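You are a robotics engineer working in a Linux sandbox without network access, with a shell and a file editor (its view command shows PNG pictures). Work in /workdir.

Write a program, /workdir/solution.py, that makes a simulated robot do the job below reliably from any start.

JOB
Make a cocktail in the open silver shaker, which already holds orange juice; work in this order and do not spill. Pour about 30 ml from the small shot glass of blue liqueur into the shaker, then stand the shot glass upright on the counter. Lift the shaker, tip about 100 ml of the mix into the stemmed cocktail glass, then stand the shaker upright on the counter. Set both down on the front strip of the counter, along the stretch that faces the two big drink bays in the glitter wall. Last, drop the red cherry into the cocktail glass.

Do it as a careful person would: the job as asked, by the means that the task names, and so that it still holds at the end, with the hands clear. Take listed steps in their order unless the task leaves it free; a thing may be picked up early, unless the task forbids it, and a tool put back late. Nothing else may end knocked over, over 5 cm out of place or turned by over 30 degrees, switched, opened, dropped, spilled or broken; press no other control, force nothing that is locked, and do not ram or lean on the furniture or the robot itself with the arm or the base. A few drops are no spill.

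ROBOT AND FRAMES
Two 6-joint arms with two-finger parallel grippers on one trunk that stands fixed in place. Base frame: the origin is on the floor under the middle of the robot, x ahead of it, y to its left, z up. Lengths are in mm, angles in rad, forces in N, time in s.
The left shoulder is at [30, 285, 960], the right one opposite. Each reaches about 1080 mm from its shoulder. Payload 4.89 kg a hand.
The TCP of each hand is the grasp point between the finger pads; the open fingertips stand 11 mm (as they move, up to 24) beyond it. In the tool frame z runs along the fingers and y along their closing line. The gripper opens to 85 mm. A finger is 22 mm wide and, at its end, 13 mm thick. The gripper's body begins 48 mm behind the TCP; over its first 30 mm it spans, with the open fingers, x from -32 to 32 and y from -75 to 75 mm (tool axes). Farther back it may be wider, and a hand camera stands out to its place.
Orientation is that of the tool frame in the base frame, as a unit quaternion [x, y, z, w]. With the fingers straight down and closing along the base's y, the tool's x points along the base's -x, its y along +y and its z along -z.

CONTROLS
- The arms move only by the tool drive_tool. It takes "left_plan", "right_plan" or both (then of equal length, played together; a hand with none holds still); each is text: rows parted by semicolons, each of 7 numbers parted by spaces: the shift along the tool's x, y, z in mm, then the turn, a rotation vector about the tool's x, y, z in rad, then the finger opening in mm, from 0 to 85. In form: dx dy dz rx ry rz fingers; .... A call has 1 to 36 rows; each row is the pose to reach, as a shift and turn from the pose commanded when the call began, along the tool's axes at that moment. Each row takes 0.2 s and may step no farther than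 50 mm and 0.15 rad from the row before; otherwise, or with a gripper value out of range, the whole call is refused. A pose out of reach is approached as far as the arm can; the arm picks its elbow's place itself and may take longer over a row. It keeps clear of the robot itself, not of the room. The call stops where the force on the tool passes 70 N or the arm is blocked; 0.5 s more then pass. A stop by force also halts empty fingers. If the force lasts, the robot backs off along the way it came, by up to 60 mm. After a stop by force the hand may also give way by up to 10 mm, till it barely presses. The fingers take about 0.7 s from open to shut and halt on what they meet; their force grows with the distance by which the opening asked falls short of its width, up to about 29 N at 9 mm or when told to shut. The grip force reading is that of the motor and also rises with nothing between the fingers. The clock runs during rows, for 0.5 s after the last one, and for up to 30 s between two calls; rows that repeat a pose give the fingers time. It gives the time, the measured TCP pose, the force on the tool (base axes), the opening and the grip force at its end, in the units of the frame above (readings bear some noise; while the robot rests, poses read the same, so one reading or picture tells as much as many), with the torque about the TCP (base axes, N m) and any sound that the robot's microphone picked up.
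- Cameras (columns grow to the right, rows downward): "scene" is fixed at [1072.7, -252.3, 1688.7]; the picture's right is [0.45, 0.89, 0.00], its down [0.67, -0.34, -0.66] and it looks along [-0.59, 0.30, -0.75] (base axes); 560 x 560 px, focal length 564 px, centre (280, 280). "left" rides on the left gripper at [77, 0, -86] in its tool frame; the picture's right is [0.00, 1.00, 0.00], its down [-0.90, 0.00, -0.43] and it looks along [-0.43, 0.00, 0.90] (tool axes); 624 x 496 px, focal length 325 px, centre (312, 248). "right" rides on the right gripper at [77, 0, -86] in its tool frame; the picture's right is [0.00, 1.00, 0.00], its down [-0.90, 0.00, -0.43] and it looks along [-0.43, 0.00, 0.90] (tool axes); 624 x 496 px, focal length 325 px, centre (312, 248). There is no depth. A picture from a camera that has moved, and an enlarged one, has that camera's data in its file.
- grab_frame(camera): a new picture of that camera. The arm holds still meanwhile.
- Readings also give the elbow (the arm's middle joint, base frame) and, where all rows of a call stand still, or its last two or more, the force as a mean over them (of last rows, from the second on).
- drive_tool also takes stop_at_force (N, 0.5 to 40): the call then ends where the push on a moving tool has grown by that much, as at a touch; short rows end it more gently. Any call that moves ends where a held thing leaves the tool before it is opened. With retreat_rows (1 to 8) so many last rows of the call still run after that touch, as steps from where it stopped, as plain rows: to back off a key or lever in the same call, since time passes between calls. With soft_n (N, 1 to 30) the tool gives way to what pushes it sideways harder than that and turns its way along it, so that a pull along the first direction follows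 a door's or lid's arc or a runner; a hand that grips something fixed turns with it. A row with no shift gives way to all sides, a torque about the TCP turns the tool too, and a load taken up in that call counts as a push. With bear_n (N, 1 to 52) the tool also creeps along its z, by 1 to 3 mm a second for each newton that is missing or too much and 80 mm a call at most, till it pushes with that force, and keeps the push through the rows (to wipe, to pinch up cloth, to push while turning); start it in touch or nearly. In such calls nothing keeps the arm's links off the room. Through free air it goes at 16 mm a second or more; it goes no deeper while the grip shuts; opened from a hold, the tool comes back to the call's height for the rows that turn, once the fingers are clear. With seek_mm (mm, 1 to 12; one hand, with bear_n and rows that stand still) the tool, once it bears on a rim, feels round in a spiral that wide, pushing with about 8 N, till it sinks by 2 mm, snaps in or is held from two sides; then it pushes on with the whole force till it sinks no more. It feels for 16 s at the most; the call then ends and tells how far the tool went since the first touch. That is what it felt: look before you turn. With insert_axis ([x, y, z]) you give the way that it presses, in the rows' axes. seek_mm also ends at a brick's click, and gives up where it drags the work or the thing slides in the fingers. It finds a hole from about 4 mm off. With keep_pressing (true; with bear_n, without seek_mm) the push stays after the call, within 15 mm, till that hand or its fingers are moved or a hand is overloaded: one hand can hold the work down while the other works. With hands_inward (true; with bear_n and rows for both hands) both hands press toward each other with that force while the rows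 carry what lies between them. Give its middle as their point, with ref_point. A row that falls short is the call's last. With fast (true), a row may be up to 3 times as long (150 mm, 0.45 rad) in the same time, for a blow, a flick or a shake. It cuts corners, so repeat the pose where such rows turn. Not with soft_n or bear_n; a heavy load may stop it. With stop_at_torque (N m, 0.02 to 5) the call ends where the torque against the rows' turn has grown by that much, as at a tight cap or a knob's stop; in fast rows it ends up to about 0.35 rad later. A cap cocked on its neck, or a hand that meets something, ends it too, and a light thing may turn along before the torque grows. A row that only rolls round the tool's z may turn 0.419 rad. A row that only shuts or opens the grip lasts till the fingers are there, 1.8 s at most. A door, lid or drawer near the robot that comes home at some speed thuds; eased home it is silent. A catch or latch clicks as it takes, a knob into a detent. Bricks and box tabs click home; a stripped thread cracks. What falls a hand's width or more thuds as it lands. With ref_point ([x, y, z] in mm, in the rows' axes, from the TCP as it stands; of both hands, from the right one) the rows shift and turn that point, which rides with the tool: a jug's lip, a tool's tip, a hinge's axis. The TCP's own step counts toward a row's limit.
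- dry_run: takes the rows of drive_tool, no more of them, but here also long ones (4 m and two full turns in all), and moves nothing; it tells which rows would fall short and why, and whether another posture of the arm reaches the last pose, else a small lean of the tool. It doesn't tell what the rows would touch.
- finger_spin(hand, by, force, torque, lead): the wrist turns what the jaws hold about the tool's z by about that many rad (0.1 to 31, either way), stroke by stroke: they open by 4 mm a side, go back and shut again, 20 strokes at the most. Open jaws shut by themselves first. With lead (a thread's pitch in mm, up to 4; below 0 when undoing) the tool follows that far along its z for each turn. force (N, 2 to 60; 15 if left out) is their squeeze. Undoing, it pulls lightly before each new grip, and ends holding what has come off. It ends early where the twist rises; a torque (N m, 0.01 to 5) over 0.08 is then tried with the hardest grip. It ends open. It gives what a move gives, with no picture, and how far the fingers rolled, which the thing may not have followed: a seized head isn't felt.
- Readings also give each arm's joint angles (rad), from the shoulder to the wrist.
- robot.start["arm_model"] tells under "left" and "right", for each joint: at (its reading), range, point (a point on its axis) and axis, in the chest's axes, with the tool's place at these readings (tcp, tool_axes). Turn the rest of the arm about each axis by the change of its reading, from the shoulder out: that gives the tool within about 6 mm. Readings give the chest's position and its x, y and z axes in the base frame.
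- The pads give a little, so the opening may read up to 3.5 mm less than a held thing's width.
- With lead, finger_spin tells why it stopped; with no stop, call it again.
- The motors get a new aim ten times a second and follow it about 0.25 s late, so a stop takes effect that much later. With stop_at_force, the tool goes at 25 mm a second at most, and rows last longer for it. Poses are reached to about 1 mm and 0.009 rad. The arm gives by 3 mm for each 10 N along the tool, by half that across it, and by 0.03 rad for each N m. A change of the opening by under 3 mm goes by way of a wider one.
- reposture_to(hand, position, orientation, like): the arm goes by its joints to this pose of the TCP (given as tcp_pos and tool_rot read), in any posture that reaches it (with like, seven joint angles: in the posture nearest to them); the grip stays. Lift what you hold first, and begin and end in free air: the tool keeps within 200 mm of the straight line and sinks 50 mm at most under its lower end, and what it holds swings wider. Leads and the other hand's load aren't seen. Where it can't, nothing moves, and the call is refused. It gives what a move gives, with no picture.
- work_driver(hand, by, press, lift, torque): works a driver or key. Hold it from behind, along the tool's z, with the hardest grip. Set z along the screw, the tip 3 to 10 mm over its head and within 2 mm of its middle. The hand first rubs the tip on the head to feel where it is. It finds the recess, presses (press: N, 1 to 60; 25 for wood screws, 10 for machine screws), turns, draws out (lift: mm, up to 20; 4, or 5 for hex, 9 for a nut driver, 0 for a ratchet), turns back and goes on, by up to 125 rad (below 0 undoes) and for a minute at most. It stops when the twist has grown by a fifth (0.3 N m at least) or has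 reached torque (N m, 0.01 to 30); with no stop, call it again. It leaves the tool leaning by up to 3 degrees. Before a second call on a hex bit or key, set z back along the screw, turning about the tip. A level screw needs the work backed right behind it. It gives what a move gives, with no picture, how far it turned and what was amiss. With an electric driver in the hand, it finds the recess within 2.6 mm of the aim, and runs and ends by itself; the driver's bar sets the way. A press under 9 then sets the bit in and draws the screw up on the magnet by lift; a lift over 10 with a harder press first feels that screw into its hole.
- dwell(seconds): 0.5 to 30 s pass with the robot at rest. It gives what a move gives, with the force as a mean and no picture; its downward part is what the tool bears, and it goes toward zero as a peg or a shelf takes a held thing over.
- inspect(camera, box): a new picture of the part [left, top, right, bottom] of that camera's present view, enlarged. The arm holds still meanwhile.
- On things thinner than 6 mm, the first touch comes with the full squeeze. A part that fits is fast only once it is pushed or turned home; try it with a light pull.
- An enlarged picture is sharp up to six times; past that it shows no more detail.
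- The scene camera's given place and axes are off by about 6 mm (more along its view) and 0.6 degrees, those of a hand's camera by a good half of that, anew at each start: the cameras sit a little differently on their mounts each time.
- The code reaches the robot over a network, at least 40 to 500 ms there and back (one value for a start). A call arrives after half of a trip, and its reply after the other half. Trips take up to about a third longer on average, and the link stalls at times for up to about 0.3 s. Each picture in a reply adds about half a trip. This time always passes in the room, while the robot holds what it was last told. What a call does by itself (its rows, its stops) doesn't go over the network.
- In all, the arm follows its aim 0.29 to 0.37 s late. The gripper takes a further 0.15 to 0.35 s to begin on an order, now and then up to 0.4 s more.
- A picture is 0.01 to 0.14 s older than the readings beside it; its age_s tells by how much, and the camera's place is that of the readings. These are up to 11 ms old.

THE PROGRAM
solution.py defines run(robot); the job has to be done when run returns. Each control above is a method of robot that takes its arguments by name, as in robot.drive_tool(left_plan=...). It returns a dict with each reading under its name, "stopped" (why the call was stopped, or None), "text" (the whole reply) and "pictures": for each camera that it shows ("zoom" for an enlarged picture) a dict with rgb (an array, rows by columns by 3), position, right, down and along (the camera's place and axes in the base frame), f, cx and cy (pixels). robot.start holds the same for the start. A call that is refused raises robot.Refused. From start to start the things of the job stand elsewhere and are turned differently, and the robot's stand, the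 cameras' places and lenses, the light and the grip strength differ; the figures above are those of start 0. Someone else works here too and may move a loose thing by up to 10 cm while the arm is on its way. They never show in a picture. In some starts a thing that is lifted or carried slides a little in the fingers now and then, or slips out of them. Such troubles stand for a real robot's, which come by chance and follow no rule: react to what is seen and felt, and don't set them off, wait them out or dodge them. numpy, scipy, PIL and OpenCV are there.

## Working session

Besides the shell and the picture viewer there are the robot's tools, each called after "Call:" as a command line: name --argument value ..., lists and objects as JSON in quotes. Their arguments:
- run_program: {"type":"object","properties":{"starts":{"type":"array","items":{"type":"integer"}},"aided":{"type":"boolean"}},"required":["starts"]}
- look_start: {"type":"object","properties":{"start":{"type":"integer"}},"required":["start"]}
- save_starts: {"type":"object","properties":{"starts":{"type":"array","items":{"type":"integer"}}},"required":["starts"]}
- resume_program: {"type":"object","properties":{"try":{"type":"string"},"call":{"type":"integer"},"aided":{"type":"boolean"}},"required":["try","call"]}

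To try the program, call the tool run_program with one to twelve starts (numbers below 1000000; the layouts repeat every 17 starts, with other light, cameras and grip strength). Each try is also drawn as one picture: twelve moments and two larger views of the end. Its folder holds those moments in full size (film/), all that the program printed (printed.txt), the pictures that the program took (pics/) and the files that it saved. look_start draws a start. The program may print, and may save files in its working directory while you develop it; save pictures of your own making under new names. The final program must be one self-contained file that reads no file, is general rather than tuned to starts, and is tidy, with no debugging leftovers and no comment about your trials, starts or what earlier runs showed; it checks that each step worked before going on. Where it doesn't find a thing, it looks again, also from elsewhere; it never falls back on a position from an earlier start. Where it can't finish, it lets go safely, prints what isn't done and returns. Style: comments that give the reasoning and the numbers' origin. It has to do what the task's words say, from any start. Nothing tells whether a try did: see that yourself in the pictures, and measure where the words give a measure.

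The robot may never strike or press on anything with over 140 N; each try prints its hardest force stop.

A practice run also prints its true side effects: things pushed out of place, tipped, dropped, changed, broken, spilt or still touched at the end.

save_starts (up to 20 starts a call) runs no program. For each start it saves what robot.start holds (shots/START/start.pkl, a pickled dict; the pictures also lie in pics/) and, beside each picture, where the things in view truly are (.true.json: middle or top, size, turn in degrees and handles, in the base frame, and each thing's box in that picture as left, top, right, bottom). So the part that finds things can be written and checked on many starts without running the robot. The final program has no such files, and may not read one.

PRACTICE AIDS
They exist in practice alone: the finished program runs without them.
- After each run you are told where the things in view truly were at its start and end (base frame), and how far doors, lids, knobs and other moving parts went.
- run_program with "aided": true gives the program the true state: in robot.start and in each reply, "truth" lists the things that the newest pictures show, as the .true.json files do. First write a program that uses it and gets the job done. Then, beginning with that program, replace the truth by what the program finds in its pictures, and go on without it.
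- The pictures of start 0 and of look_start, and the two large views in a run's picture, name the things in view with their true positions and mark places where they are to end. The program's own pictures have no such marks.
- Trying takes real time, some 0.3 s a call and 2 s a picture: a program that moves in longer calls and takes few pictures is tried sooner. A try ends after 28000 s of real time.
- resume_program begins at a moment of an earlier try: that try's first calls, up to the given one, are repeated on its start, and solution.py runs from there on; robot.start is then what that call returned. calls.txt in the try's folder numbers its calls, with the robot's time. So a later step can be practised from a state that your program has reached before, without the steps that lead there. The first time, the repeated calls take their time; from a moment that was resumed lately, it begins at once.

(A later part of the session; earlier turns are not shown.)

```bash
cd /workdir && cat dev/p1_head.py dev/p2_see.py
```

```text
"""Mix a cocktail: shot glass -> shaker -> stemmed glass, then the cherry.

Units are mm, rad, ml and N in the robot's base frame. The file has four parts:
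seeing (rims, colours, liquid levels), the robot's geometry, planning against
what was seen, and the job itself with a check after every step.
"""
import functools
import math
from collections import namedtuple

import cv2
import numpy as np
from scipy import ndimage, optimize
from scipy.spatial.transform import Rotation

UP = np.array([0.0, 0.0, 1.0])
rad = math.radians

COUNTER = 820.0  # height of the bar's top over the floor

# Outer shape of the things, as radius over height; the last pair is the rim.
# Measured in rectified side views of each thing.
Shape = namedtuple("Shape", "z r")
SHAPES = {
    "shot glass": Shape((0, 60), (18.5, 24.7)),
    "shaker": Shape((0, 165), (31.5, 41.2)),
    "cocktail glass": Shape((0, 80, 120, 140), (36, 36, 51, 51)),  # hull round foot and stem
    "cherry": Shape((0, 19), (10, 10)),
    "tumbler": Shape((0, 92), (36, 39.5)),
    "jigger": Shape((0, 88), (21, 22)),
}
SHOT, SHAKER, GLASS, CHERRY = "shot glass", "shaker", "cocktail glass", "cherry"
# Radius of the line that a rim draws in a picture: the middle of a glass wall,
# the very edge of a metal one.
RIM_LINE = {SHOT: 23.7, SHAKER: 40.8, GLASS: 50.2, "tumbler": 38.5, "jigger": 21.3}
# The hollow of the two vessels that are poured from: the wall is 2 mm thick
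# on the shot glass, over a 12 mm base, and under 1 mm on the shaker.
HOLLOW = {SHOT: Shape((12, 60), (17.2, 22.8)), SHAKER: Shape((2, 165), (30.7, 40.4))}
# The hollow of the cocktail glass: its outline less a wall of 2 mm.
BOWL = Shape((83, 86, 96, 106, 116, 122, 128, 140), (0, 12, 26, 37, 44.3, 47.2, 49, 49))

SHOT_ML, DRINK_ML = 30.0, 100.0


class GiveUp(Exception):
    """A step cannot be done, or was seen to have failed for good."""


def height(kind):
    return SHAPES[kind].z[-1]


def radius(kind, z):
    return np.interp(z, *SHAPES[kind])


def at(xy, z):
    """The point z above the counter at xy."""
    return np.array([xy[0], xy[1], COUNTER + z])


def turn(vector):
    return Rotation.from_rotvec(vector).as_matrix()


def heading(angle):
    return np.array([math.cos(angle), math.sin(angle), 0.0])


def wrap(angle, middle=0.0):
    return (angle - middle + math.pi) % (2 * math.pi) - math.pi + middle


def upright_ml(hollow, level):
    """What an upright vessel holds when filled to this height."""
    z = np.linspace(hollow.z[0], max(level, hollow.z[0]), 200)
    return float(np.mean(math.pi * np.interp(z, *hollow) ** 2) * (z[-1] - z[0])) / 1000


def kept_ml(kind, tilt):
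    """What stays in a vessel tilted this far: all below the level of its lip."""
    hollow = HOLLOW[kind]
    z = np.linspace(hollow.z[0], hollow.z[-1], 300)
    r = np.interp(z, *hollow)
    chord = np.clip((hollow.r[-1] - (z[-1] - z) / math.tan(tilt)) / r, -1, 1)
    area = r * r * (np.arccos(chord) - chord * np.sqrt(1 - chord * chord))
    return float(np.mean(area) * (z[-1] - z[0])) / 1000


def tilt_keeping(kind, ml):
    """The tilt at which just this much stays in the vessel."""
    tilts = np.radians(np.arange(86.0, 1.0, -0.5))
    return float(np.interp(ml, [kept_ml(kind, t) for t in tilts], tilts))


# --------------------------------------------------------------------- seeing

class View:
    """One picture with its camera's pose."""

    def __init__(self, picture, shift=0.0):
        self.rgb = np.asarray(picture["rgb"], np.float32)
        self.position = np.asarray(picture["position"], float) + shift
        self.axes = np.array([picture[k] for k in ("right", "down", "along")], float)
        self.f = picture["f"]
        self.centre = np.array([picture["cx"], picture["cy"]], float)
        self.clear = np.ones(self.rgb.shape[:2], np.uint8)  # 0 where the hand is in the way
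        self.grey = self.rgb.mean(axis=2)

    def project(self, points):
        d = (np.asarray(points, float) - self.position) @ self.axes.T
        return self.centre + self.f * d[..., :2] / np.maximum(d[..., 2:], 1.0)

    def on_level(self, pixel, z):
        """Where the ray through a pixel meets the level z above the counter."""
        ray = np.append((np.asarray(pixel) - self.centre) / self.f, 1.0) @ self.axes
        return self.position + ray * (COUNTER + z - self.position[2]) / ray[2]

    def sample(self, image, points):
        """The image's values at a 2-D array of points; pixel k spans k to k + 1."""
        uv = (self.project(points) - 0.5).astype(np.float32)
        return cv2.remap(image, uv[..., 0], uv[..., 1], cv2.INTER_LINEAR,
                         borderMode=cv2.BORDER_REPLICATE)

    def shows(self, points):
        uv = (self.project(points) - 0.5).astype(np.float32)
        return cv2.remap(self.clear, uv[..., 0], uv[..., 1], cv2.INTER_NEAREST) > 0

    def hide(self, points):
        """Mark the outline of these points as hidden."""
        points = points[(points - self.position) @ self.axes[2] > 5]
        if len(points) > 2:
            uv = np.clip(self.project(points), -20000, 20000).astype(np.int32)
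            cv2.fillConvexPoly(self.clear, cv2.convexHull(uv), 0)


class Grid:
    """A patch of the counter, sampled evenly: rows run along x, columns along y."""

    def __init__(self, low, high, step):
        self.low, self.step = np.asarray(low, float), step
        self.x = np.arange(low[0], high[0], step)
        self.y = np.arange(low[1], high[1], step)

    def points(self, z):
        x, y = np.meshgrid(self.x, self.y, indexing="ij")
        return np.stack([x, y, np.full_like(x, COUNTER + z)], axis=-1)

    def place(self, index):
        return self.low + self.step * np.asarray(index, float)


def mount_error(views, position, rot):
    """Offset of a hand camera from its given place, in the tool's axes.

    The open pads, 115 mm from the lens, move by 3 px for each mm of offset.
    Their outline is fitted to the brightest value of each pixel over several
    pictures, in which the dark pads stand against the white counter. The
    views are those of one hand; position and rot belong to the first.
    """
    view = views[0]
    image = np.log(np.max([v.grey for v in views], axis=0) + 20)
    t = np.linspace(0, 1, 14)[:, None]
    # Edges of the 22 x 37.5 mm pad, each with the way out of it.
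    edges = [((10.0, 44.0, 10.0), (10.0, 49.0, 10.0), (0.5, 0, 0.87)),
             ((6.0, 42.5, 11.0), (-6.0, 42.5, 11.0), (0, -1, 0)),
             ((-11.0, 42.5, 4.0), (-11.0, 42.5, -23.0), (-0.5, -0.87, 0))]
    edge = np.vstack([np.add(a, t * np.subtract(b, a)) for a, b, _ in edges])
    out = np.repeat([o for _, _, o in edges], len(t), axis=0)
    edge, out = (np.vstack([a, a * [1, -1, 1]]) for a in (edge, out))

    def contrast(shifts, reach, smooth):
        outer, inner = (view.sample(smooth, position + (edge + s * out - shifts[:, None]) @ rot.T)
                        for s in (reach, -reach))
        return np.clip(outer - inner, -0.5, 1.2).mean(axis=1)

    best = np.zeros(3)
    for span, reach, blur in ((8.0, 1.2, 2.0), (2.0, 0.6, 1.0), (0.6, 0.5, 1.0)):
        line = np.linspace(-span, span, 15)  # the error is largest along the view
        shifts = best + np.stack(np.meshgrid(line, line, 1.6 * line), axis=-1).reshape(-1, 3)
        score = contrast(shifts, reach, cv2.GaussianBlur(image, (0, 0), blur))
        best = shifts[score.argmax()]
    return best if score.max() > 0.25 else np.zeros(3)


def rim_scores(views, kind, grid):
    """How well a rim of this kind fits at each place of the grid, 0 to 1.

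    Each picture is laid on the level of the rim, where the rim is a circle of
    known size. The score is the share of that circle along which an edge runs,
    of either sign and however faint, so glass counts as much as steel. Only a
    rim at the right height falls on one place in all the views.
    """
    r = RIM_LINE[kind]
    n = int((r + 4) / grid.step) + 2
    pad = n * grid.step
    wide = Grid(grid.low - pad, (grid.x[-1] + pad + 1, grid.y[-1] + pad + 1), grid.step)
    points = wide.points(height(kind))
    i, j = np.mgrid[-n:n + 1, -n:n + 1] * grid.step
    ring = np.exp(-0.5 * ((np.hypot(i, j) - r) / max(0.8, 0.7 * grid.step)) ** 2)
    ring = (ring / ring.sum()).astype(np.float32)
    angle = 2 * np.arctan2(j, i).astype(np.float32)
    along, across, seen = (np.zeros(points.shape[:2], np.float32) for _ in range(3))
    for view in views:
        # Smooth a picture that is finer than the grid, so thin lines are not skipped.
        fine = view.f * grid.step / np.linalg.norm(points.mean(axis=(0, 1)) - view.position)
        image = cv2.GaussianBlur(np.log(view.grey + 25), (0, 0), max(0.5, 0.45 * fine))
        flat = view.sample(image, points)
        shown = cv2.erode(view.shows(points).astype(np.uint8), np.ones((5, 5), np.uint8))
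        gi, gj = (cv2.Sobel(flat, cv2.CV_32F, *k, scale=0.125 / grid.step) for k in ((0, 1), (1, 0)))
        a, b, power = (cv2.GaussianBlur(m, (0, 0), max(0.7, 0.6 / grid.step))
                       for m in (gi * gi - gj * gj, 2 * gi * gj, gi * gi + gj * gj))
        weight = shown / (power + 0.02 ** 2)  # grain and shadows stay under 2 % a mm
        along += a * weight
        across += b * weight
        seen += shown
    fit = cv2.filter2D(along, -1, ring * np.cos(angle)) + cv2.filter2D(across, -1, ring * np.sin(angle))
    cover = cv2.filter2D(seen, -1, ring)
    # A place seen only in part, or by few of several views, counts for less.
    score = fit / (np.maximum(cover, 0.6) + (0.3 if len(views) > 1 else 0.0))
    return score[n:n + len(grid.x), n:n + len(grid.y)]


def peaks(score, grid, least, apart, most):
    """The best places of a score map, as (xy, score), between the grid's points."""
    score, found = score.copy(), []
    ii, jj = np.indices(score.shape)
    while len(found) < most and score.max() > least:
        i, j = np.unravel_index(score.argmax(), score.shape)
        distance = np.hypot(ii - i, jj - j) * grid.step
        weight = np.maximum(score - 0.88 * score[i, j], 0) * (distance < 4)
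        found.append((grid.place(ndimage.center_of_mass(weight)), float(score[i, j])))
        score[distance < apart] = 0
    return found


def colour_mask(view, kind):
    """Pixels of the deep blue liqueur or the red cherry; ratios outlast a colour cast."""
    r, g, b = cv2.split(cv2.GaussianBlur(view.rgb, (0, 0), 0.7))
    if kind == SHOT:
        mask = b > 1.3 * np.maximum(r, g) + 4  # in the hand's shadow it is a dull navy
    else:
        mask = (r > 2.3 * g + 12) & (r > 2.0 * b + 12)
    return (mask & (view.clear > 0)).astype(np.uint8)


def blueness(rgb):
    return (rgb[..., 2] - rgb[..., :2].max(axis=-1)) / (rgb[..., 2] + 15)


def colour_spots(view, kind, z):
    """Patches of a thing's colour, as (xy on level z, width in mm, light share round it)."""
    mask = colour_mask(view, kind)
    mask = cv2.morphologyEx(mask, cv2.MORPH_CLOSE, np.ones((3 + 2 * int(view.f / 300),) * 2, np.uint8))
    light = view.grey > 0.4 * np.percentile(view.grey, 85)
    spots = []
    for outline in cv2.findContours(mask, cv2.RETR_EXTERNAL, cv2.CHAIN_APPROX_NONE)[0]:
        if len(outline) < 8:
            continue
        patch = cv2.fillConvexPoly(np.zeros_like(mask), cv2.convexHull(outline), 1)
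        row, column = ndimage.center_of_mass(patch)
        point = view.on_level((column + 0.5, row + 0.5), z)
        depth = (point - view.position) @ view.axes[2]
        if depth <= 0:
            continue
        pixels = 2 * math.sqrt(patch.sum() / math.pi)
        slant = depth / np.linalg.norm(point - view.position)  # off the axis a ball is stretched
        gap = ndimage.distance_transform_edt(patch == 0)
        around = (gap > 0.25 * pixels) & (gap < 0.7 * pixels) & (view.clear > 0)
        spots.append((point[:2], pixels * depth / view.f * math.sqrt(slant),
                      float(light[around].mean()) if around.any() else 0.0))
    return spots


def colour_places(views, kind, low, high):
    """Where the views show the liqueur or the cherry within a box; what most of them show comes first."""
    # The size and the light counter round it rule out knobs, buttons and mirror images.
    z, widths = (30.0, (20, 70)) if kind == SHOT else (9.5, (13, 26))
    places = np.array([xy for view in views for xy, width, light in colour_spots(view, kind, z)
                       if widths[0] < width < widths[1] and light > (0.2 if kind == SHOT else 0.4)
                       and np.all(xy > low) and np.all(xy < high)]).reshape(-1, 2)
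    found = []
    while len(places):
        together = np.linalg.norm(places[:, None] - places, axis=2) < 18
        group = together[together.sum(axis=1).argmax()]
        found.append(np.median(places[group], axis=0))
        places = places[~group]
    return found


def find(views, kind, low, high, expected=None, others=()):
    """The place of one of the job's things within a box, or None.

    True rims score over 0.6 unless half hidden, chance fits up to 0.5. From a
    single place another rim, at another height, can look just like this one,
    so the others, given as (kind, xy), are blanked where they appear.
    """
    if kind == CHERRY:
        return next(iter(colour_places(views, kind, low, high)), None)
    if kind != SHOT:
        grid = Grid(low, high, 1.0 if len(views) == 1 else 1.5)
        score, places = rim_scores(views, kind, grid), grid.points(0)[..., :2]
        for other, xy in others:
            seeming = [view.on_level(view.project(at(xy, height(other))), height(kind))[:2] for view in views]
            for centre in seeming if len(views) == 1 else [xy]:
                score[np.linalg.norm(places - centre, axis=2) < 22] = 0
        if expected is not None:
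            score += 0.2 * np.clip(2 - np.linalg.norm(places - expected, axis=2) / 12, 0, 1)
        found = peaks(score, grid, 0.63 if len(views) == 1 else 0.55, 30, 1)
    elif len(views) == 1:
        found = [fit_standing(views[0], kind, xy) for xy in colour_places(views, kind, low, high)]
    else:
        grids = [Grid(xy - 18, xy + 18, 0.7) for xy in colour_places(views, kind, low, high)]
        found = [peak for grid in grids for peak in peaks(rim_scores(views, kind, grid), grid, 0.3, 30, 1)]
    xy, score = max(found, key=lambda peak: peak[1], default=(None, 0.0))
    return xy if score > 0.35 else None  # the blue has vouched for the shot glass already


def front_edge(views):
    """The x of the counter's front edge: where dark floor and doors give way to white."""
    grid = Grid((380, -500), (800, 600), 2.0)
    points, edges = grid.points(0), []
    for view in views:
        flat, shown = view.sample(view.grey, points), view.shows(points)
        if shown.sum() < 1000:
            continue
        light = flat > 0.45 * np.percentile(flat[shown], 85)
        for j in range(0, len(grid.y), 5):
            for i in np.flatnonzero(light[1:, j] & ~light[:-1, j]) + 1:
                # 10 mm dark, then 50 mm light: a drawer's handle is far thinner.
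                if i >= 5 and shown[i - 5:i + 25, j].all() and light[i:i + 25, j].all():
                    if not light[i - 5:i, j].any():
                        edges.append(grid.x[i])
                    break
    return float(np.median(edges)) if len(edges) > 20 else None


def bay_stretch(view):
    """The y from and to which the two big drink bays reach, or None.

    They are dark openings 640 mm wide and up to 530 mm over the counter, with
    a bright pillar of 130 mm between them and at either side. That pattern is
    sought along the wall, and at the wall's distance.
    """
    y = np.arange(-1400.0, 2000.0, 10.0)
    yy, zz = np.meshgrid(y, COUNTER + np.arange(130.0, 480.0, 10.0))
    offset = np.abs(np.arange(-820.0, 821.0, 10.0))
    parts = [offset < 60, (offset > 715), (offset > 80) & (offset < 690), (offset > 590) & (offset < 700)]
    pattern = sum(sign * part / part.sum() for sign, part in zip((1, 1, -1, -1), parts)) / 2
    best = (0.0, None)
    for wall in np.arange(1700.0, 2700.0, 40.0):
        points = np.stack([np.full_like(yy, wall), yy, zz], axis=-1)
        band = np.log(view.sample(view.grey, points) + 10).mean(axis=0)
        whole = np.correlate(view.shows(points).mean(axis=0) > 0.7, np.ones(len(pattern)), "valid") == len(pattern)
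        score = np.correlate(band, pattern, "valid") * whole
        best = max(best, (score.max(), y[score.argmax() + len(pattern) // 2]), key=lambda b: b[0])
    return (best[1] - 705, best[1] + 705) if best[0] > 0.8 else None


def low_clutter(views, grid):
    """Height of the flat things (spoon, coasters, control box) over the grid.

    A place is taken where every view that sees it shows something dark, coloured
    or sharp-edged; what a tall thing merely hides differs between the views.
    The height is a bound: steep from the outline inward, up to the 45 mm of
    the control box, the tallest of them.
    """
    points = grid.points(5)
    free, seen = (np.zeros(points.shape[:2], bool) for _ in range(2))
    for view in views:
        flat, shown = view.sample(view.rgb, points), view.shows(points)
        if shown.sum() < 1000:
            continue
        flat = flat / np.percentile(flat[shown], 70, axis=0)
        grey = flat.mean(axis=2)
        tint = np.ptp(flat, axis=2) / (flat.max(axis=2) + 0.05)
        log = np.log(grey + 0.1)
        edge = cv2.morphologyEx(log, cv2.MORPH_CLOSE, np.ones((7, 7), np.uint8)) - log
        # Grey counts only beside black, as on the control box's side: else it is a shadow.
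        black = ndimage.binary_opening(grey < 0.3, np.ones((7, 7)))
        taken = (grey < 0.3) | (tint > 0.25) | (edge > 0.25)
        taken |= (grey < 0.6) & ndimage.binary_dilation(black, iterations=int(30 / grid.step))
        taken = ndimage.binary_closing(taken, np.ones((5, 5)))
        free |= shown & ~ndimage.binary_dilation(taken)
        seen |= shown
    taken = ndimage.binary_fill_holes(seen & ~free)
    taken = ndimage.binary_opening(taken, np.ones((2, 2)))
    inward = (ndimage.distance_transform_edt(taken) - 1) * grid.step
    return np.where(taken, np.clip(2.5 * inward, 3, 45), 0.0), seen


def bowl_level(view, xy):
    """How high the drink stands in the cocktail glass, seen in over the near rim.

    The far wall is followed upward along a fan of lines; the level is where
    the drink's yellow ends on most of them. None for an empty glass.
    """
    away = math.atan2(xy[1] - view.position[1], xy[0] - view.position[0])
    fan = np.array([heading(away + a) for a in np.radians(np.arange(-60, 61, 4))])
    z = np.arange(88.0, 139.0, 0.25)
    wall = at(xy, 0) + z[:, None, None] * UP + np.interp(z, *BOWL)[:, None, None] * fan
    r, g, b = np.moveaxis(view.sample(cv2.GaussianBlur(view.rgb, (0, 0), 1.0), wall), -1, 0)
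    # The mix has next to no blue; the cork of a coaster behind it has half as much as red.
    yellow = np.clip(((np.minimum(r, g) - b) / (np.maximum(r, g) + 15) - 0.3) / 0.2, 0, 1)
    reach = 16  # rows: 4 mm below the level must be yellow, 4 mm above it not
    step = ndimage.correlate1d(yellow, np.r_[np.ones(reach), 0, -np.ones(reach)] / reach, axis=0)
    sure = step.max(axis=0) > 0.5
    return float(np.median(z[step.argmax(axis=0)][sure])) if sure.sum() >= 8 else None


def shot_level(view, base, rot):
    """How high the liqueur stands in the upright shot glass, seen from its side, or None."""
    toward = rot.T @ (view.position - base)
    fan = np.array([heading(math.atan2(toward[1], toward[0]) + a) for a in np.radians(np.arange(-40, 41, 4))])
    z = np.arange(8.0, 62.0, 0.25)
    wall = z[:, None, None] * UP + np.interp(z, *HOLLOW[SHOT])[:, None, None] * fan
    blue = np.clip(np.median(blueness(view.sample(view.rgb, base + wall @ rot.T)), axis=1), 0, 1)
    step = ndimage.correlate1d(blue, np.r_[np.ones(8), 0, -np.ones(8)] / 8)
    return float(z[step.argmax()]) if step.max() > 0.12 else None


def outline(kind, eye):
    """The lines that a vessel draws for an eye in its own frame, as points and directions,
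    20 to a line: its two sides and the near rim, and of the shot glass also the far
    rim and the foot."""
    toward, far, top = math.atan2(eye[1], eye[0]), math.hypot(eye[0], eye[1]), height(kind)
    flare, t = (radius(kind, top) - radius(kind, 0)) / top, np.linspace(-1, 1, 20)
    aside = math.acos(min((radius(kind, 0) + flare * eye[2]) / far, 0.9))
    inset = 0.8 if kind == SHOT else 0.3  # glass edges are rounded, so their lines lie a little inside
    lines = [[(z * UP + (radius(kind, z) - inset) * heading(a), flare * heading(a) + UP)
              for z in top * (0.5 + 0.45 * t)] for a in (toward - aside, toward + aside)]
    arcs = [(top - inset, radius(kind, top) - inset, toward + 0.9 * aside * t)]
    if kind == SHOT:
        arcs += [(top - inset, RIM_LINE[kind], toward + math.pi + 1.2 * t),
                 (inset, radius(kind, 0) - inset, toward + 0.8 * aside * t)]
    lines += [[(z * UP + r * heading(a), heading(a + math.pi / 2)) for a in angles] for z, r, angles in arcs]
    return np.array(lines).reshape(-1, 2, 3).transpose(1, 0, 2)


def lattice(*lines):
    return np.stack(np.meshgrid(*lines), axis=-1).reshape(-1, len(lines))


class OutlineFit:
    """Scores poses of a vessel near a given one by how its outline lies on a picture's edges.

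    A move from the given pose is a shift along the vessel's x, y and z, and a turn
    about its x and y round a pivot.
    """

    def __init__(self, view, kind, foot, rot, pivot):
        self.view, self.kind, self.foot, self.rot, self.pivot = view, kind, foot, rot, pivot
        points, self.ways = outline(kind, rot.T @ (view.position - foot))
        self.points = points + rot.T @ (foot - pivot)
        log = cv2.GaussianBlur(np.log(view.rgb + 25), (0, 0), 0.9)
        gu, gv = (cv2.Sobel(log, cv2.CV_32F, *k, scale=0.125) for k in ((1, 0), (0, 1)))
        tensor = np.dstack([m.mean(axis=2) for m in (gu * gu - gv * gv, 2 * gu * gv, gu * gu + gv * gv)])
        tensor = cv2.GaussianBlur(tensor, (0, 0), 1.0)
        sharp = tensor[..., :2] / (tensor[..., 2:] + 0.025 ** 2)
        self.edges = {blur: cv2.GaussianBlur(sharp, (0, 0), blur) for blur in (3.0, 1.5, 0.7)}
        self.blue = cv2.GaussianBlur(np.clip(5 * blueness(view.rgb) - 0.3, 0, 1), (0, 0), 1.5)

    def score(self, moves, blur):
        """0 to 1 for each move; it is high only if every line fits."""
        view = self.view
        axes = self.rot @ Rotation.from_rotvec(np.column_stack([moves[:, 3:], 0 * moves[:, 0]])).as_matrix()
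        p, q = (self.pivot + moves[:, None, :3] @ self.rot.T + a @ axes.transpose(0, 2, 1)
                for a in (self.points, self.points + self.ways))
        du, dv = np.moveaxis(view.project(q) - view.project(p), -1, 0)
        a, b = np.moveaxis(view.sample(self.edges[blur], p), -1, 0)
        shown = np.all((view.project(p) > 0) & (view.project(p) < view.grey.shape[::-1]), axis=-1)
        fit = shown * (a * (dv * dv - du * du) - 2 * b * du * dv) / (du * du + dv * dv + 1e-6)
        fit, shown = (m.reshape(len(moves), -1, 20).sum(axis=2) for m in (fit, shown))
        each = (fit + 0.1) / (shown + 1)
        if self.kind == SHOT:  # the glass is full of arcs, but the blue begins 14 mm over its foot
            above, below = (view.sample(self.blue, p[:, -20:] + z * axes[:, None, :, 2]) for z in (20, 8))
            each = np.column_stack([each, (above - below).mean(axis=1)])
        self.each = each
        return np.exp(np.log(np.maximum(each, 0) + 0.1).mean(axis=1)) - 0.1

    def climb(self, move, steps):
        """(score, move) at the top next to a move, going by shrinking shares of these steps."""
        near = lattice(*[(0, -step, step) if step else (0,) for step in steps])
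        for size, blur in ((0.7, 3.0), (0.7, 1.5), (0.5, 1.5), (0.5, 1.5), (0.25, 0.7), (0.25, 0.7)):
            scores = self.score(move + size * near, blur)
            move = move + size * near[scores.argmax()]
        return float(scores.max()), move

    def pose(self, move):
        axes = self.rot @ turn(np.append(move[3:], 0))
        return self.pivot + self.rot @ move[:3] + axes @ self.rot.T @ (self.foot - self.pivot), axes


def fit_standing(view, kind, xy):
    """(xy, score) of a vessel that stands within 18 mm of xy."""
    fit, line = OutlineFit(view, kind, at(xy, 0), np.eye(3), at(xy, 0)), np.arange(-18.0, 19.0, 1.5)
    moves = lattice(line, line, [0], [0], [0])
    score, move = fit.climb(moves[fit.score(moves, 1.5).argmax()], (1, 1, 0, 0, 0))
    return xy + move[:2], score


def fit_held(view, kind, foot, rot, pivot):
    """Where a held vessel is now, as (foot, axes), given where it was; None if it is not seen.

    Between the pads it can slide and swing about the pivot, but hardly move along their
    closing line, its own y. Staying, sliding and swinging are tried in turn, and each
    must fit clearly better than the simpler ones to be believed.
    """
    fit = OutlineFit(view, kind, foot, rot, pivot)
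    lean, found = rad(3.5) * np.arange(-2, 3), []
    found.append(fit.climb(np.zeros(5), (1.5, 0.6, 1.0, rad(1), 0)))
    for swings in ([0.0], rad(4) * np.arange(-7, 8)):
        tops = []
        for low in range(-36, 12, 6):
            moves = lattice(np.arange(-9, 10, 3), [0], (low, low + 2, low + 4), lean, swings)
            steps = (3, 1, 2, rad(3.5), rad(4) * (len(swings) > 1))
            tops.append(fit.climb(moves[fit.score(moves, 3.0).argmax()], steps))
        found.append(max(tops, key=lambda top: top[0]))
    score, move = max(((score - 0.1 * k, move) for k, (score, move) in enumerate(found)), key=lambda f: f[0])
    fit_held.last = score, move, found
    return fit.pose(move) if score > 0.25 else None
```

```bash
cd /workdir && cat dev/p4_job.py | head -330
```

```text
# ------------------------------------------------------------------- the arms

class Upset(Exception):
    """Something went otherwise than planned; the step can be taken up again."""


def eased(leg, step, swing):
    """The rows of a leg, starting and ending at rest, at most step mm and swing rad apart."""
    move, length, angle = leg
    count = max(2, math.ceil(1.5 * max(length / step, angle / swing)))
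    return [move(t * t * (3 - 2 * t)) for t in np.arange(1, count + 1) / count]


def drift(a, b):
    """How far the foot or the top of a held thing lies apart in two of its poses."""
    return max(np.linalg.norm(a.offset - b.offset + z * (a.rot - b.rot)[:, 2]) for z in (0, height(a.kind)))


class Arm:
    """One arm: where it is told to be, what it holds, and what its camera sees."""

    def __init__(self, job, side):
        self.job, self.side = job, side
        self.asked, self.mount = OPEN, np.zeros(3)
        # How the held thing sits in the hand: as planned with, as grasped, and as last seen.
        self.load = self.grasped = self.seen = None
        self.aim = self.measured

    def read(self, name):
        return self.job.readings[f"{self.side}_{name}"]

    @property
    def measured(self):
        return Pose(np.array(self.read("tcp_pos")), Rotation.from_quat(self.read("tool_rot")).as_matrix())

    @property
    def setup(self):
        return Setup(self.side, self.read("joint angles")[5] < 0, self.read("gripper_width"), self.load)

    @property
    def other(self):
        return self.job.arms["right" if self.side == "left" else "left"]

    @property
    def balls(self):
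        return arm_balls(self.setup, self.aim)

    @property
    def azimuth(self):
        """Where the fingers point, seen from above, as the held thing's own x axis tells."""
        x = self.aim.R @ self.load.rot[:, 0]
        return math.atan2(x[1], x[0])

    def rows(self, poses):
        p, rot = self.aim
        return ";".join(" ".join(f"{v:.5f}" for v in (
            *(rot.T @ (pose.p - p)), *Rotation.from_matrix(rot.T @ pose.R).as_rotvec(), self.asked))
            for pose in poses)

    def arrive(self, goal):
        """Note where a call ended; True if that is at its goal.

        Rows count from the pose last commanded, which is not reported. The goal and
        the reading differ by about 1 mm at random, so the two are blended.
        """
        move, length, angle = between(goal, self.measured)
        there = length < 5 and angle < 0.035
        self.aim = move(0.3) if there else self.measured
        return there

    def follow(self, poses, **options):
        """Drive through rows; returns why it stopped, if a stop was asked for."""
        for k in range(0, len(poses), 36):
            rows = poses[k:k + 36]
            reply = self.job.call("drive_tool", **{f"{self.side}_plan": self.rows(rows)}, **options)
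            there = self.arrive(rows[-1])
            if reply["stopped"]:
                self.aim = self.measured
            self.check_load()
            if reply["stopped"] and options:
                return reply["stopped"]
            if reply["stopped"] or not there:
                raise Upset(f"the {self.side} arm fell short: {reply['stopped']}")
        return None

    def check_load(self):
        """The fingers press on, so they shut past a thing's least width once it is gone."""
        if self.load and self.read("gripper_width") < 2 * radius(self.load.kind, 0) - 4.5:
            kind, foot = self.load.kind, self.aim.p + self.aim.R @ self.load.offset
            self.load, self.job.bar.things[kind] = None, foot[:2]
            self.fingers(OPEN)
            self.straight(shifted(self.aim, 60 * UP))
            raise Upset(f"the {kind} slipped out")

    def travel(self, legs, step=None):
        """Drive along legs, ending each call at rest.

        With a vessel the peak is 130 mm/s; starting and stopping then tips the
        liquid by under 6 degrees, and the full shot glass has 16 to spare.
        """
        gentle = self.load is not None and self.load.kind != CHERRY
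        step, swing = step or (26 if gentle else 45), 0.11 if gentle else 0.14
        call = []
        for move, length, angle in legs:
            pieces = math.ceil(len(eased((move, length, angle), step, swing)) / 35)
            for k in range(pieces):
                rows = eased((lambda t: move((k + t) / pieces), length / pieces, angle / pieces), step, swing)
                if len(call) + len(rows) > 36:
                    self.follow(call)
                    call = []
                call += rows
        self.follow(call)

    def straight(self, *stops, step=None):
        self.travel([between(a, b) for a, b in zip((self.aim, *stops), stops)], step)

    def go(self, goal, skip=()):
        """Move to a pose round whatever is in the way, sending the other arm off if it is."""
        legs = self.job.bar.route(self.setup, self.aim, goal, skip, self.other.balls)
        if legs is None and not self.other.parked:
            self.other.park()
            legs = self.job.bar.route(self.setup, self.aim, goal, skip, self.other.balls)
        if legs is None:
            raise Upset(f"no free way for the {self.side} arm")
        self.travel(legs)

    @property
    def parked(self):
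        return np.linalg.norm(self.aim.p - park_pose(self.setup).p) < 20

    def park(self):
        if not self.parked:
            goal = park_pose(self.setup)
            legs = self.job.bar.route(self.setup, self.aim, goal, (), self.other.balls)
            if legs is None:
                raise Upset(f"no free way back for the {self.side} arm")
            self.travel(legs)

    def posture(self, flipped):
        """Turn the wrist over, at the parking place: the tool swings up to 200 mm wide."""
        if self.setup.flipped == flipped:
            return
        self.park()
        goal = park_pose(self.setup._replace(flipped=flipped))
        joints = np.insert(solve_arm(self.side, flipped, goal)[0], 2, 0.0)
        self.job.call("reposture_to", hand=self.side, position=goal.p.tolist(),
                      orientation=Rotation.from_matrix(goal.R).as_quat().tolist(), like=joints.tolist())
        if not self.arrive(goal) or self.setup.flipped != flipped:
            raise Upset(f"the {self.side} wrist did not turn over")

    def fingers(self, opening):
        self.asked = opening
        self.follow([self.aim] * 5)

    def view_of(self, picture):
        """A picture just taken by this hand, with the mount's error taken out and the hand masked."""
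        p, rot = self.measured
        view = View(picture, rot @ self.mount)
        for part in hand_parts(round(self.read("gripper_width")))[:8]:
            view.hide(p + (part + 1.5 * np.sign(part - part.mean(axis=0))) @ rot.T)
        view.hide(p + lattice((-32, 16), (-42, 42), (-80, -48)) @ rot.T)  # the palm is chamfered
        return view

    def look(self):
        """A picture from this hand; it also tells whether a held vessel has slid."""
        view = self.view_of(self.job.call("grab_frame", camera=self.side)["pictures"][self.side])
        if self.load and self.load.kind != CHERRY:
            p, rot = self.measured
            fit = fit_held(view, self.load.kind, p + rot @ self.load.offset, rot @ self.load.rot, p)
            seen = fit and Load(self.load.kind, rot.T @ (fit[0] - p), rot.T @ fit[1])
            self.seen = seen
            if seen and drift(seen, self.load) > 4.5:  # the fit itself wavers by up to 3 mm
                self.load = seen
        if self.load:
            view.hide(load_points(self.load, self.measured))
        return view

    @property
    def loose(self):
        """Whether the held thing has slid too far to be used so."""
        return drift(self.load, self.grasped) > 14

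    def need_firm_hold(self):
        if self.loose:
            raise Upset(f"the {self.load.kind} slid in the fingers")

    def look_closely(self, point, half):
        """An enlarged picture reaching half mm to each side of a point."""
        p, rot = self.measured
        x, y, z = rot.T @ (point - p) - CAMERA
        sine, cosine = math.sin(CAMERA_LEAN), math.cos(CAMERA_LEAN)
        lens = self.job.robot.start["pictures"][self.side]
        scale = lens["f"] / (cosine * z - sine * x)
        u, v, k = lens["cx"] + scale * y, lens["cy"] - scale * (cosine * x + sine * z), scale * half
        rows, columns = lens["rgb"].shape[:2]
        box = np.clip([u - k, v - 0.8 * k, u + k, v + 0.8 * k], 0, [columns, rows, columns, rows])
        reply = self.job.call("inspect", camera=self.side, box=[int(b) for b in box])
        return self.view_of(reply["pictures"]["zoom"])


# -------------------------------------------------------------------- the job

# Places from which both hands look over the counter: (x, y, z, pitch) left and right.
# From the last the right camera looks level, at the wall. The second tour is
# for what the first did not show.
TOURS = [[((590, 380, 1230, 75), (590, -340, 1230, 75)),
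          ((750, 170, 1190, 80), (750, -150, 1190, 80)),
          ((590, 170, 1230, 75), (620, -170, 1230, 28))],
         [((520, 200, 1260, 82), (520, -120, 1260, 82)),
          ((740, 480, 1200, 75), (740, -420, 1200, 75)),
          ((660, 300, 1230, 70), (600, -20, 1200, 32))]]


class Job:
    def __init__(self, robot):
        self.robot, self.readings = robot, dict(robot.start)
        self.arms = {side: Arm(self, side) for side in ("left", "right")}
        self.bar = None
        self.shot_had = None  # ml in the shot glass before pouring
        self.poured = {SHOT: 0.0, SHAKER: 0.0}
        self.wet_tilt = 0.0  # how far the shaker has been tilted with the drink running
        self.enough = set()  # the vessels that have been poured from as asked

    def call(self, name, **arguments):
        reply = getattr(self.robot, name)(**arguments)
        self.readings.update(reply)
        return reply

    def holder(self, kind):
        return next((arm for arm in self.arms.values() if arm.load and arm.load.kind == kind), None)

    # ---- finding things

    def move_both(self, goals):
        legs = [between(arm.aim, goal) for arm, goal in zip(self.arms.values(), goals)]
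        pace = max(leg[1] for leg in legs), max(leg[2] for leg in legs)
        plans = {f"{side}_plan": arm.rows(eased((leg[0], *pace), 45, 0.14))
                 for (side, arm), leg in zip(self.arms.items(), legs)}
        self.call("drive_tool", **plans)
        for arm, goal in zip(self.arms.values(), goals):
            arm.arrive(goal)

    def survey(self):
        """Look the counter over with both hands, calibrate their cameras and map what is there."""
        arms = list(self.arms.values())
        shots = {arm: [(arm.view_of(self.robot.start["pictures"][arm.side]), arm.measured)] for arm in arms}
        edge = bays = None
        for tour in TOURS:
            for stop in tour:
                self.move_both([Pose(np.array(s[:3], float), tool_rot(0, rad(s[3]), False)) for s in stop])
                for arm in arms:
                    shots[arm].append((arm.look(), arm.measured))
            wall = shots[self.arms["right"]].pop()[0]
            for arm in arms:
                error = mount_error([view for view, _ in shots[arm][::-1]], *shots[arm][-1][1])
                arm.mount = arm.mount + error
                for view, pose in shots[arm]:
                    view.position += pose.R @ error
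            views = [view for arm in arms for view, _ in shots[arm]]
            edge, bays = front_edge(views) or edge, bays or bay_stretch(wall)
            if edge is None or bays is None:
                continue
            self.bar = Bar(edge, bays)
            for kind in (SHOT, SHAKER, GLASS, CHERRY):
                xy = find(views, kind, self.bar.low, self.bar.high)
                if xy is not None:
                    self.bar.things[kind] = xy
            if len(self.bar.things) == 4:
                break
        if self.bar is None:
            raise GiveUp("the counter's edge or the drink bays were not found")
        self.bar.map_clutter(views)
        self.move_both([park_pose(arm.setup) for arm in arms])

    def sight(self, view, kind):
        """Where one near picture shows a thing, or None; things get moved by up to 100 mm."""
        was = self.bar.things[kind]
        return find([view], kind, was - 130, was + 130, was, self.bar.rims(kind))

    def spot(self, view, kind):
        """Bring a thing's place up to date from one near picture; whether it was about there.

        If it does not show at all, it is searched for.
        """
        was, xy = self.bar.things[kind], self.sight(view, kind)
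        if xy is None:
            self.search(kind)
            return False
        off, ray = xy - was, at(xy, height(kind)) - view.position
        if np.linalg.norm(off) > 10:
            self.bar.things[kind] = xy
            return False
        # A slanting view is sure across its direction, but errs by up to 5 mm along it.
        ray /= np.linalg.norm(ray)
        self.bar.things[kind] = xy - ray[:2] * (off @ ray[:2])
        return True

    def search(self, kind):
        """Look for a thing from above with a free hand: round its last place, then all along."""
        bar = self.bar
        rounds = [([np.array([x, y]) for y in (450, 200, -50, -300) for x in bar.edge + np.array([100, 280])],
                   bar.low, bar.high)]
        if kind in bar.things:
            was = bar.things[kind]
            rounds.insert(0, ([was + d for d in ((20, 0), (-40, 90), (-40, -90))], was - 200, was + 200))
        for places, low, high in rounds:
            views = []
            for xy in places:
                free = sorted((arm for arm in self.arms.values() if not arm.load),
                              key=lambda arm: (arm.side == "left") != (xy[1] > 0))
                for arm, elevation in [(a, e) for a in free for e in (65, 52, 40)]:
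                    pose = camera_pose(at(xy, 60), bearing(arm.side, xy), rad(elevation), 400, arm.setup.flipped)
                    if bar.room(arm.setup, [pose], (), self.rivals()[arm.side]) > 20:
                        arm.other.park()
                        arm.go(pose)
                        views.append(arm.look())
                        break
            xy = find(views, kind, low, high, None, bar.rims(kind)) if views else None
            if xy is not None:
                bar.things[kind] = xy
                return
        raise GiveUp(f"the {kind} is not to be seen standing on the counter")

    # ---- taking and setting down

    def rivals(self):
        """For each arm, the other one as it stands when parked."""
        return {side: arm_balls(arm.other.setup, park_pose(arm.other.setup)) for side, arm in self.arms.items()}

    def close_in(self, arm, grasp, shift):
```

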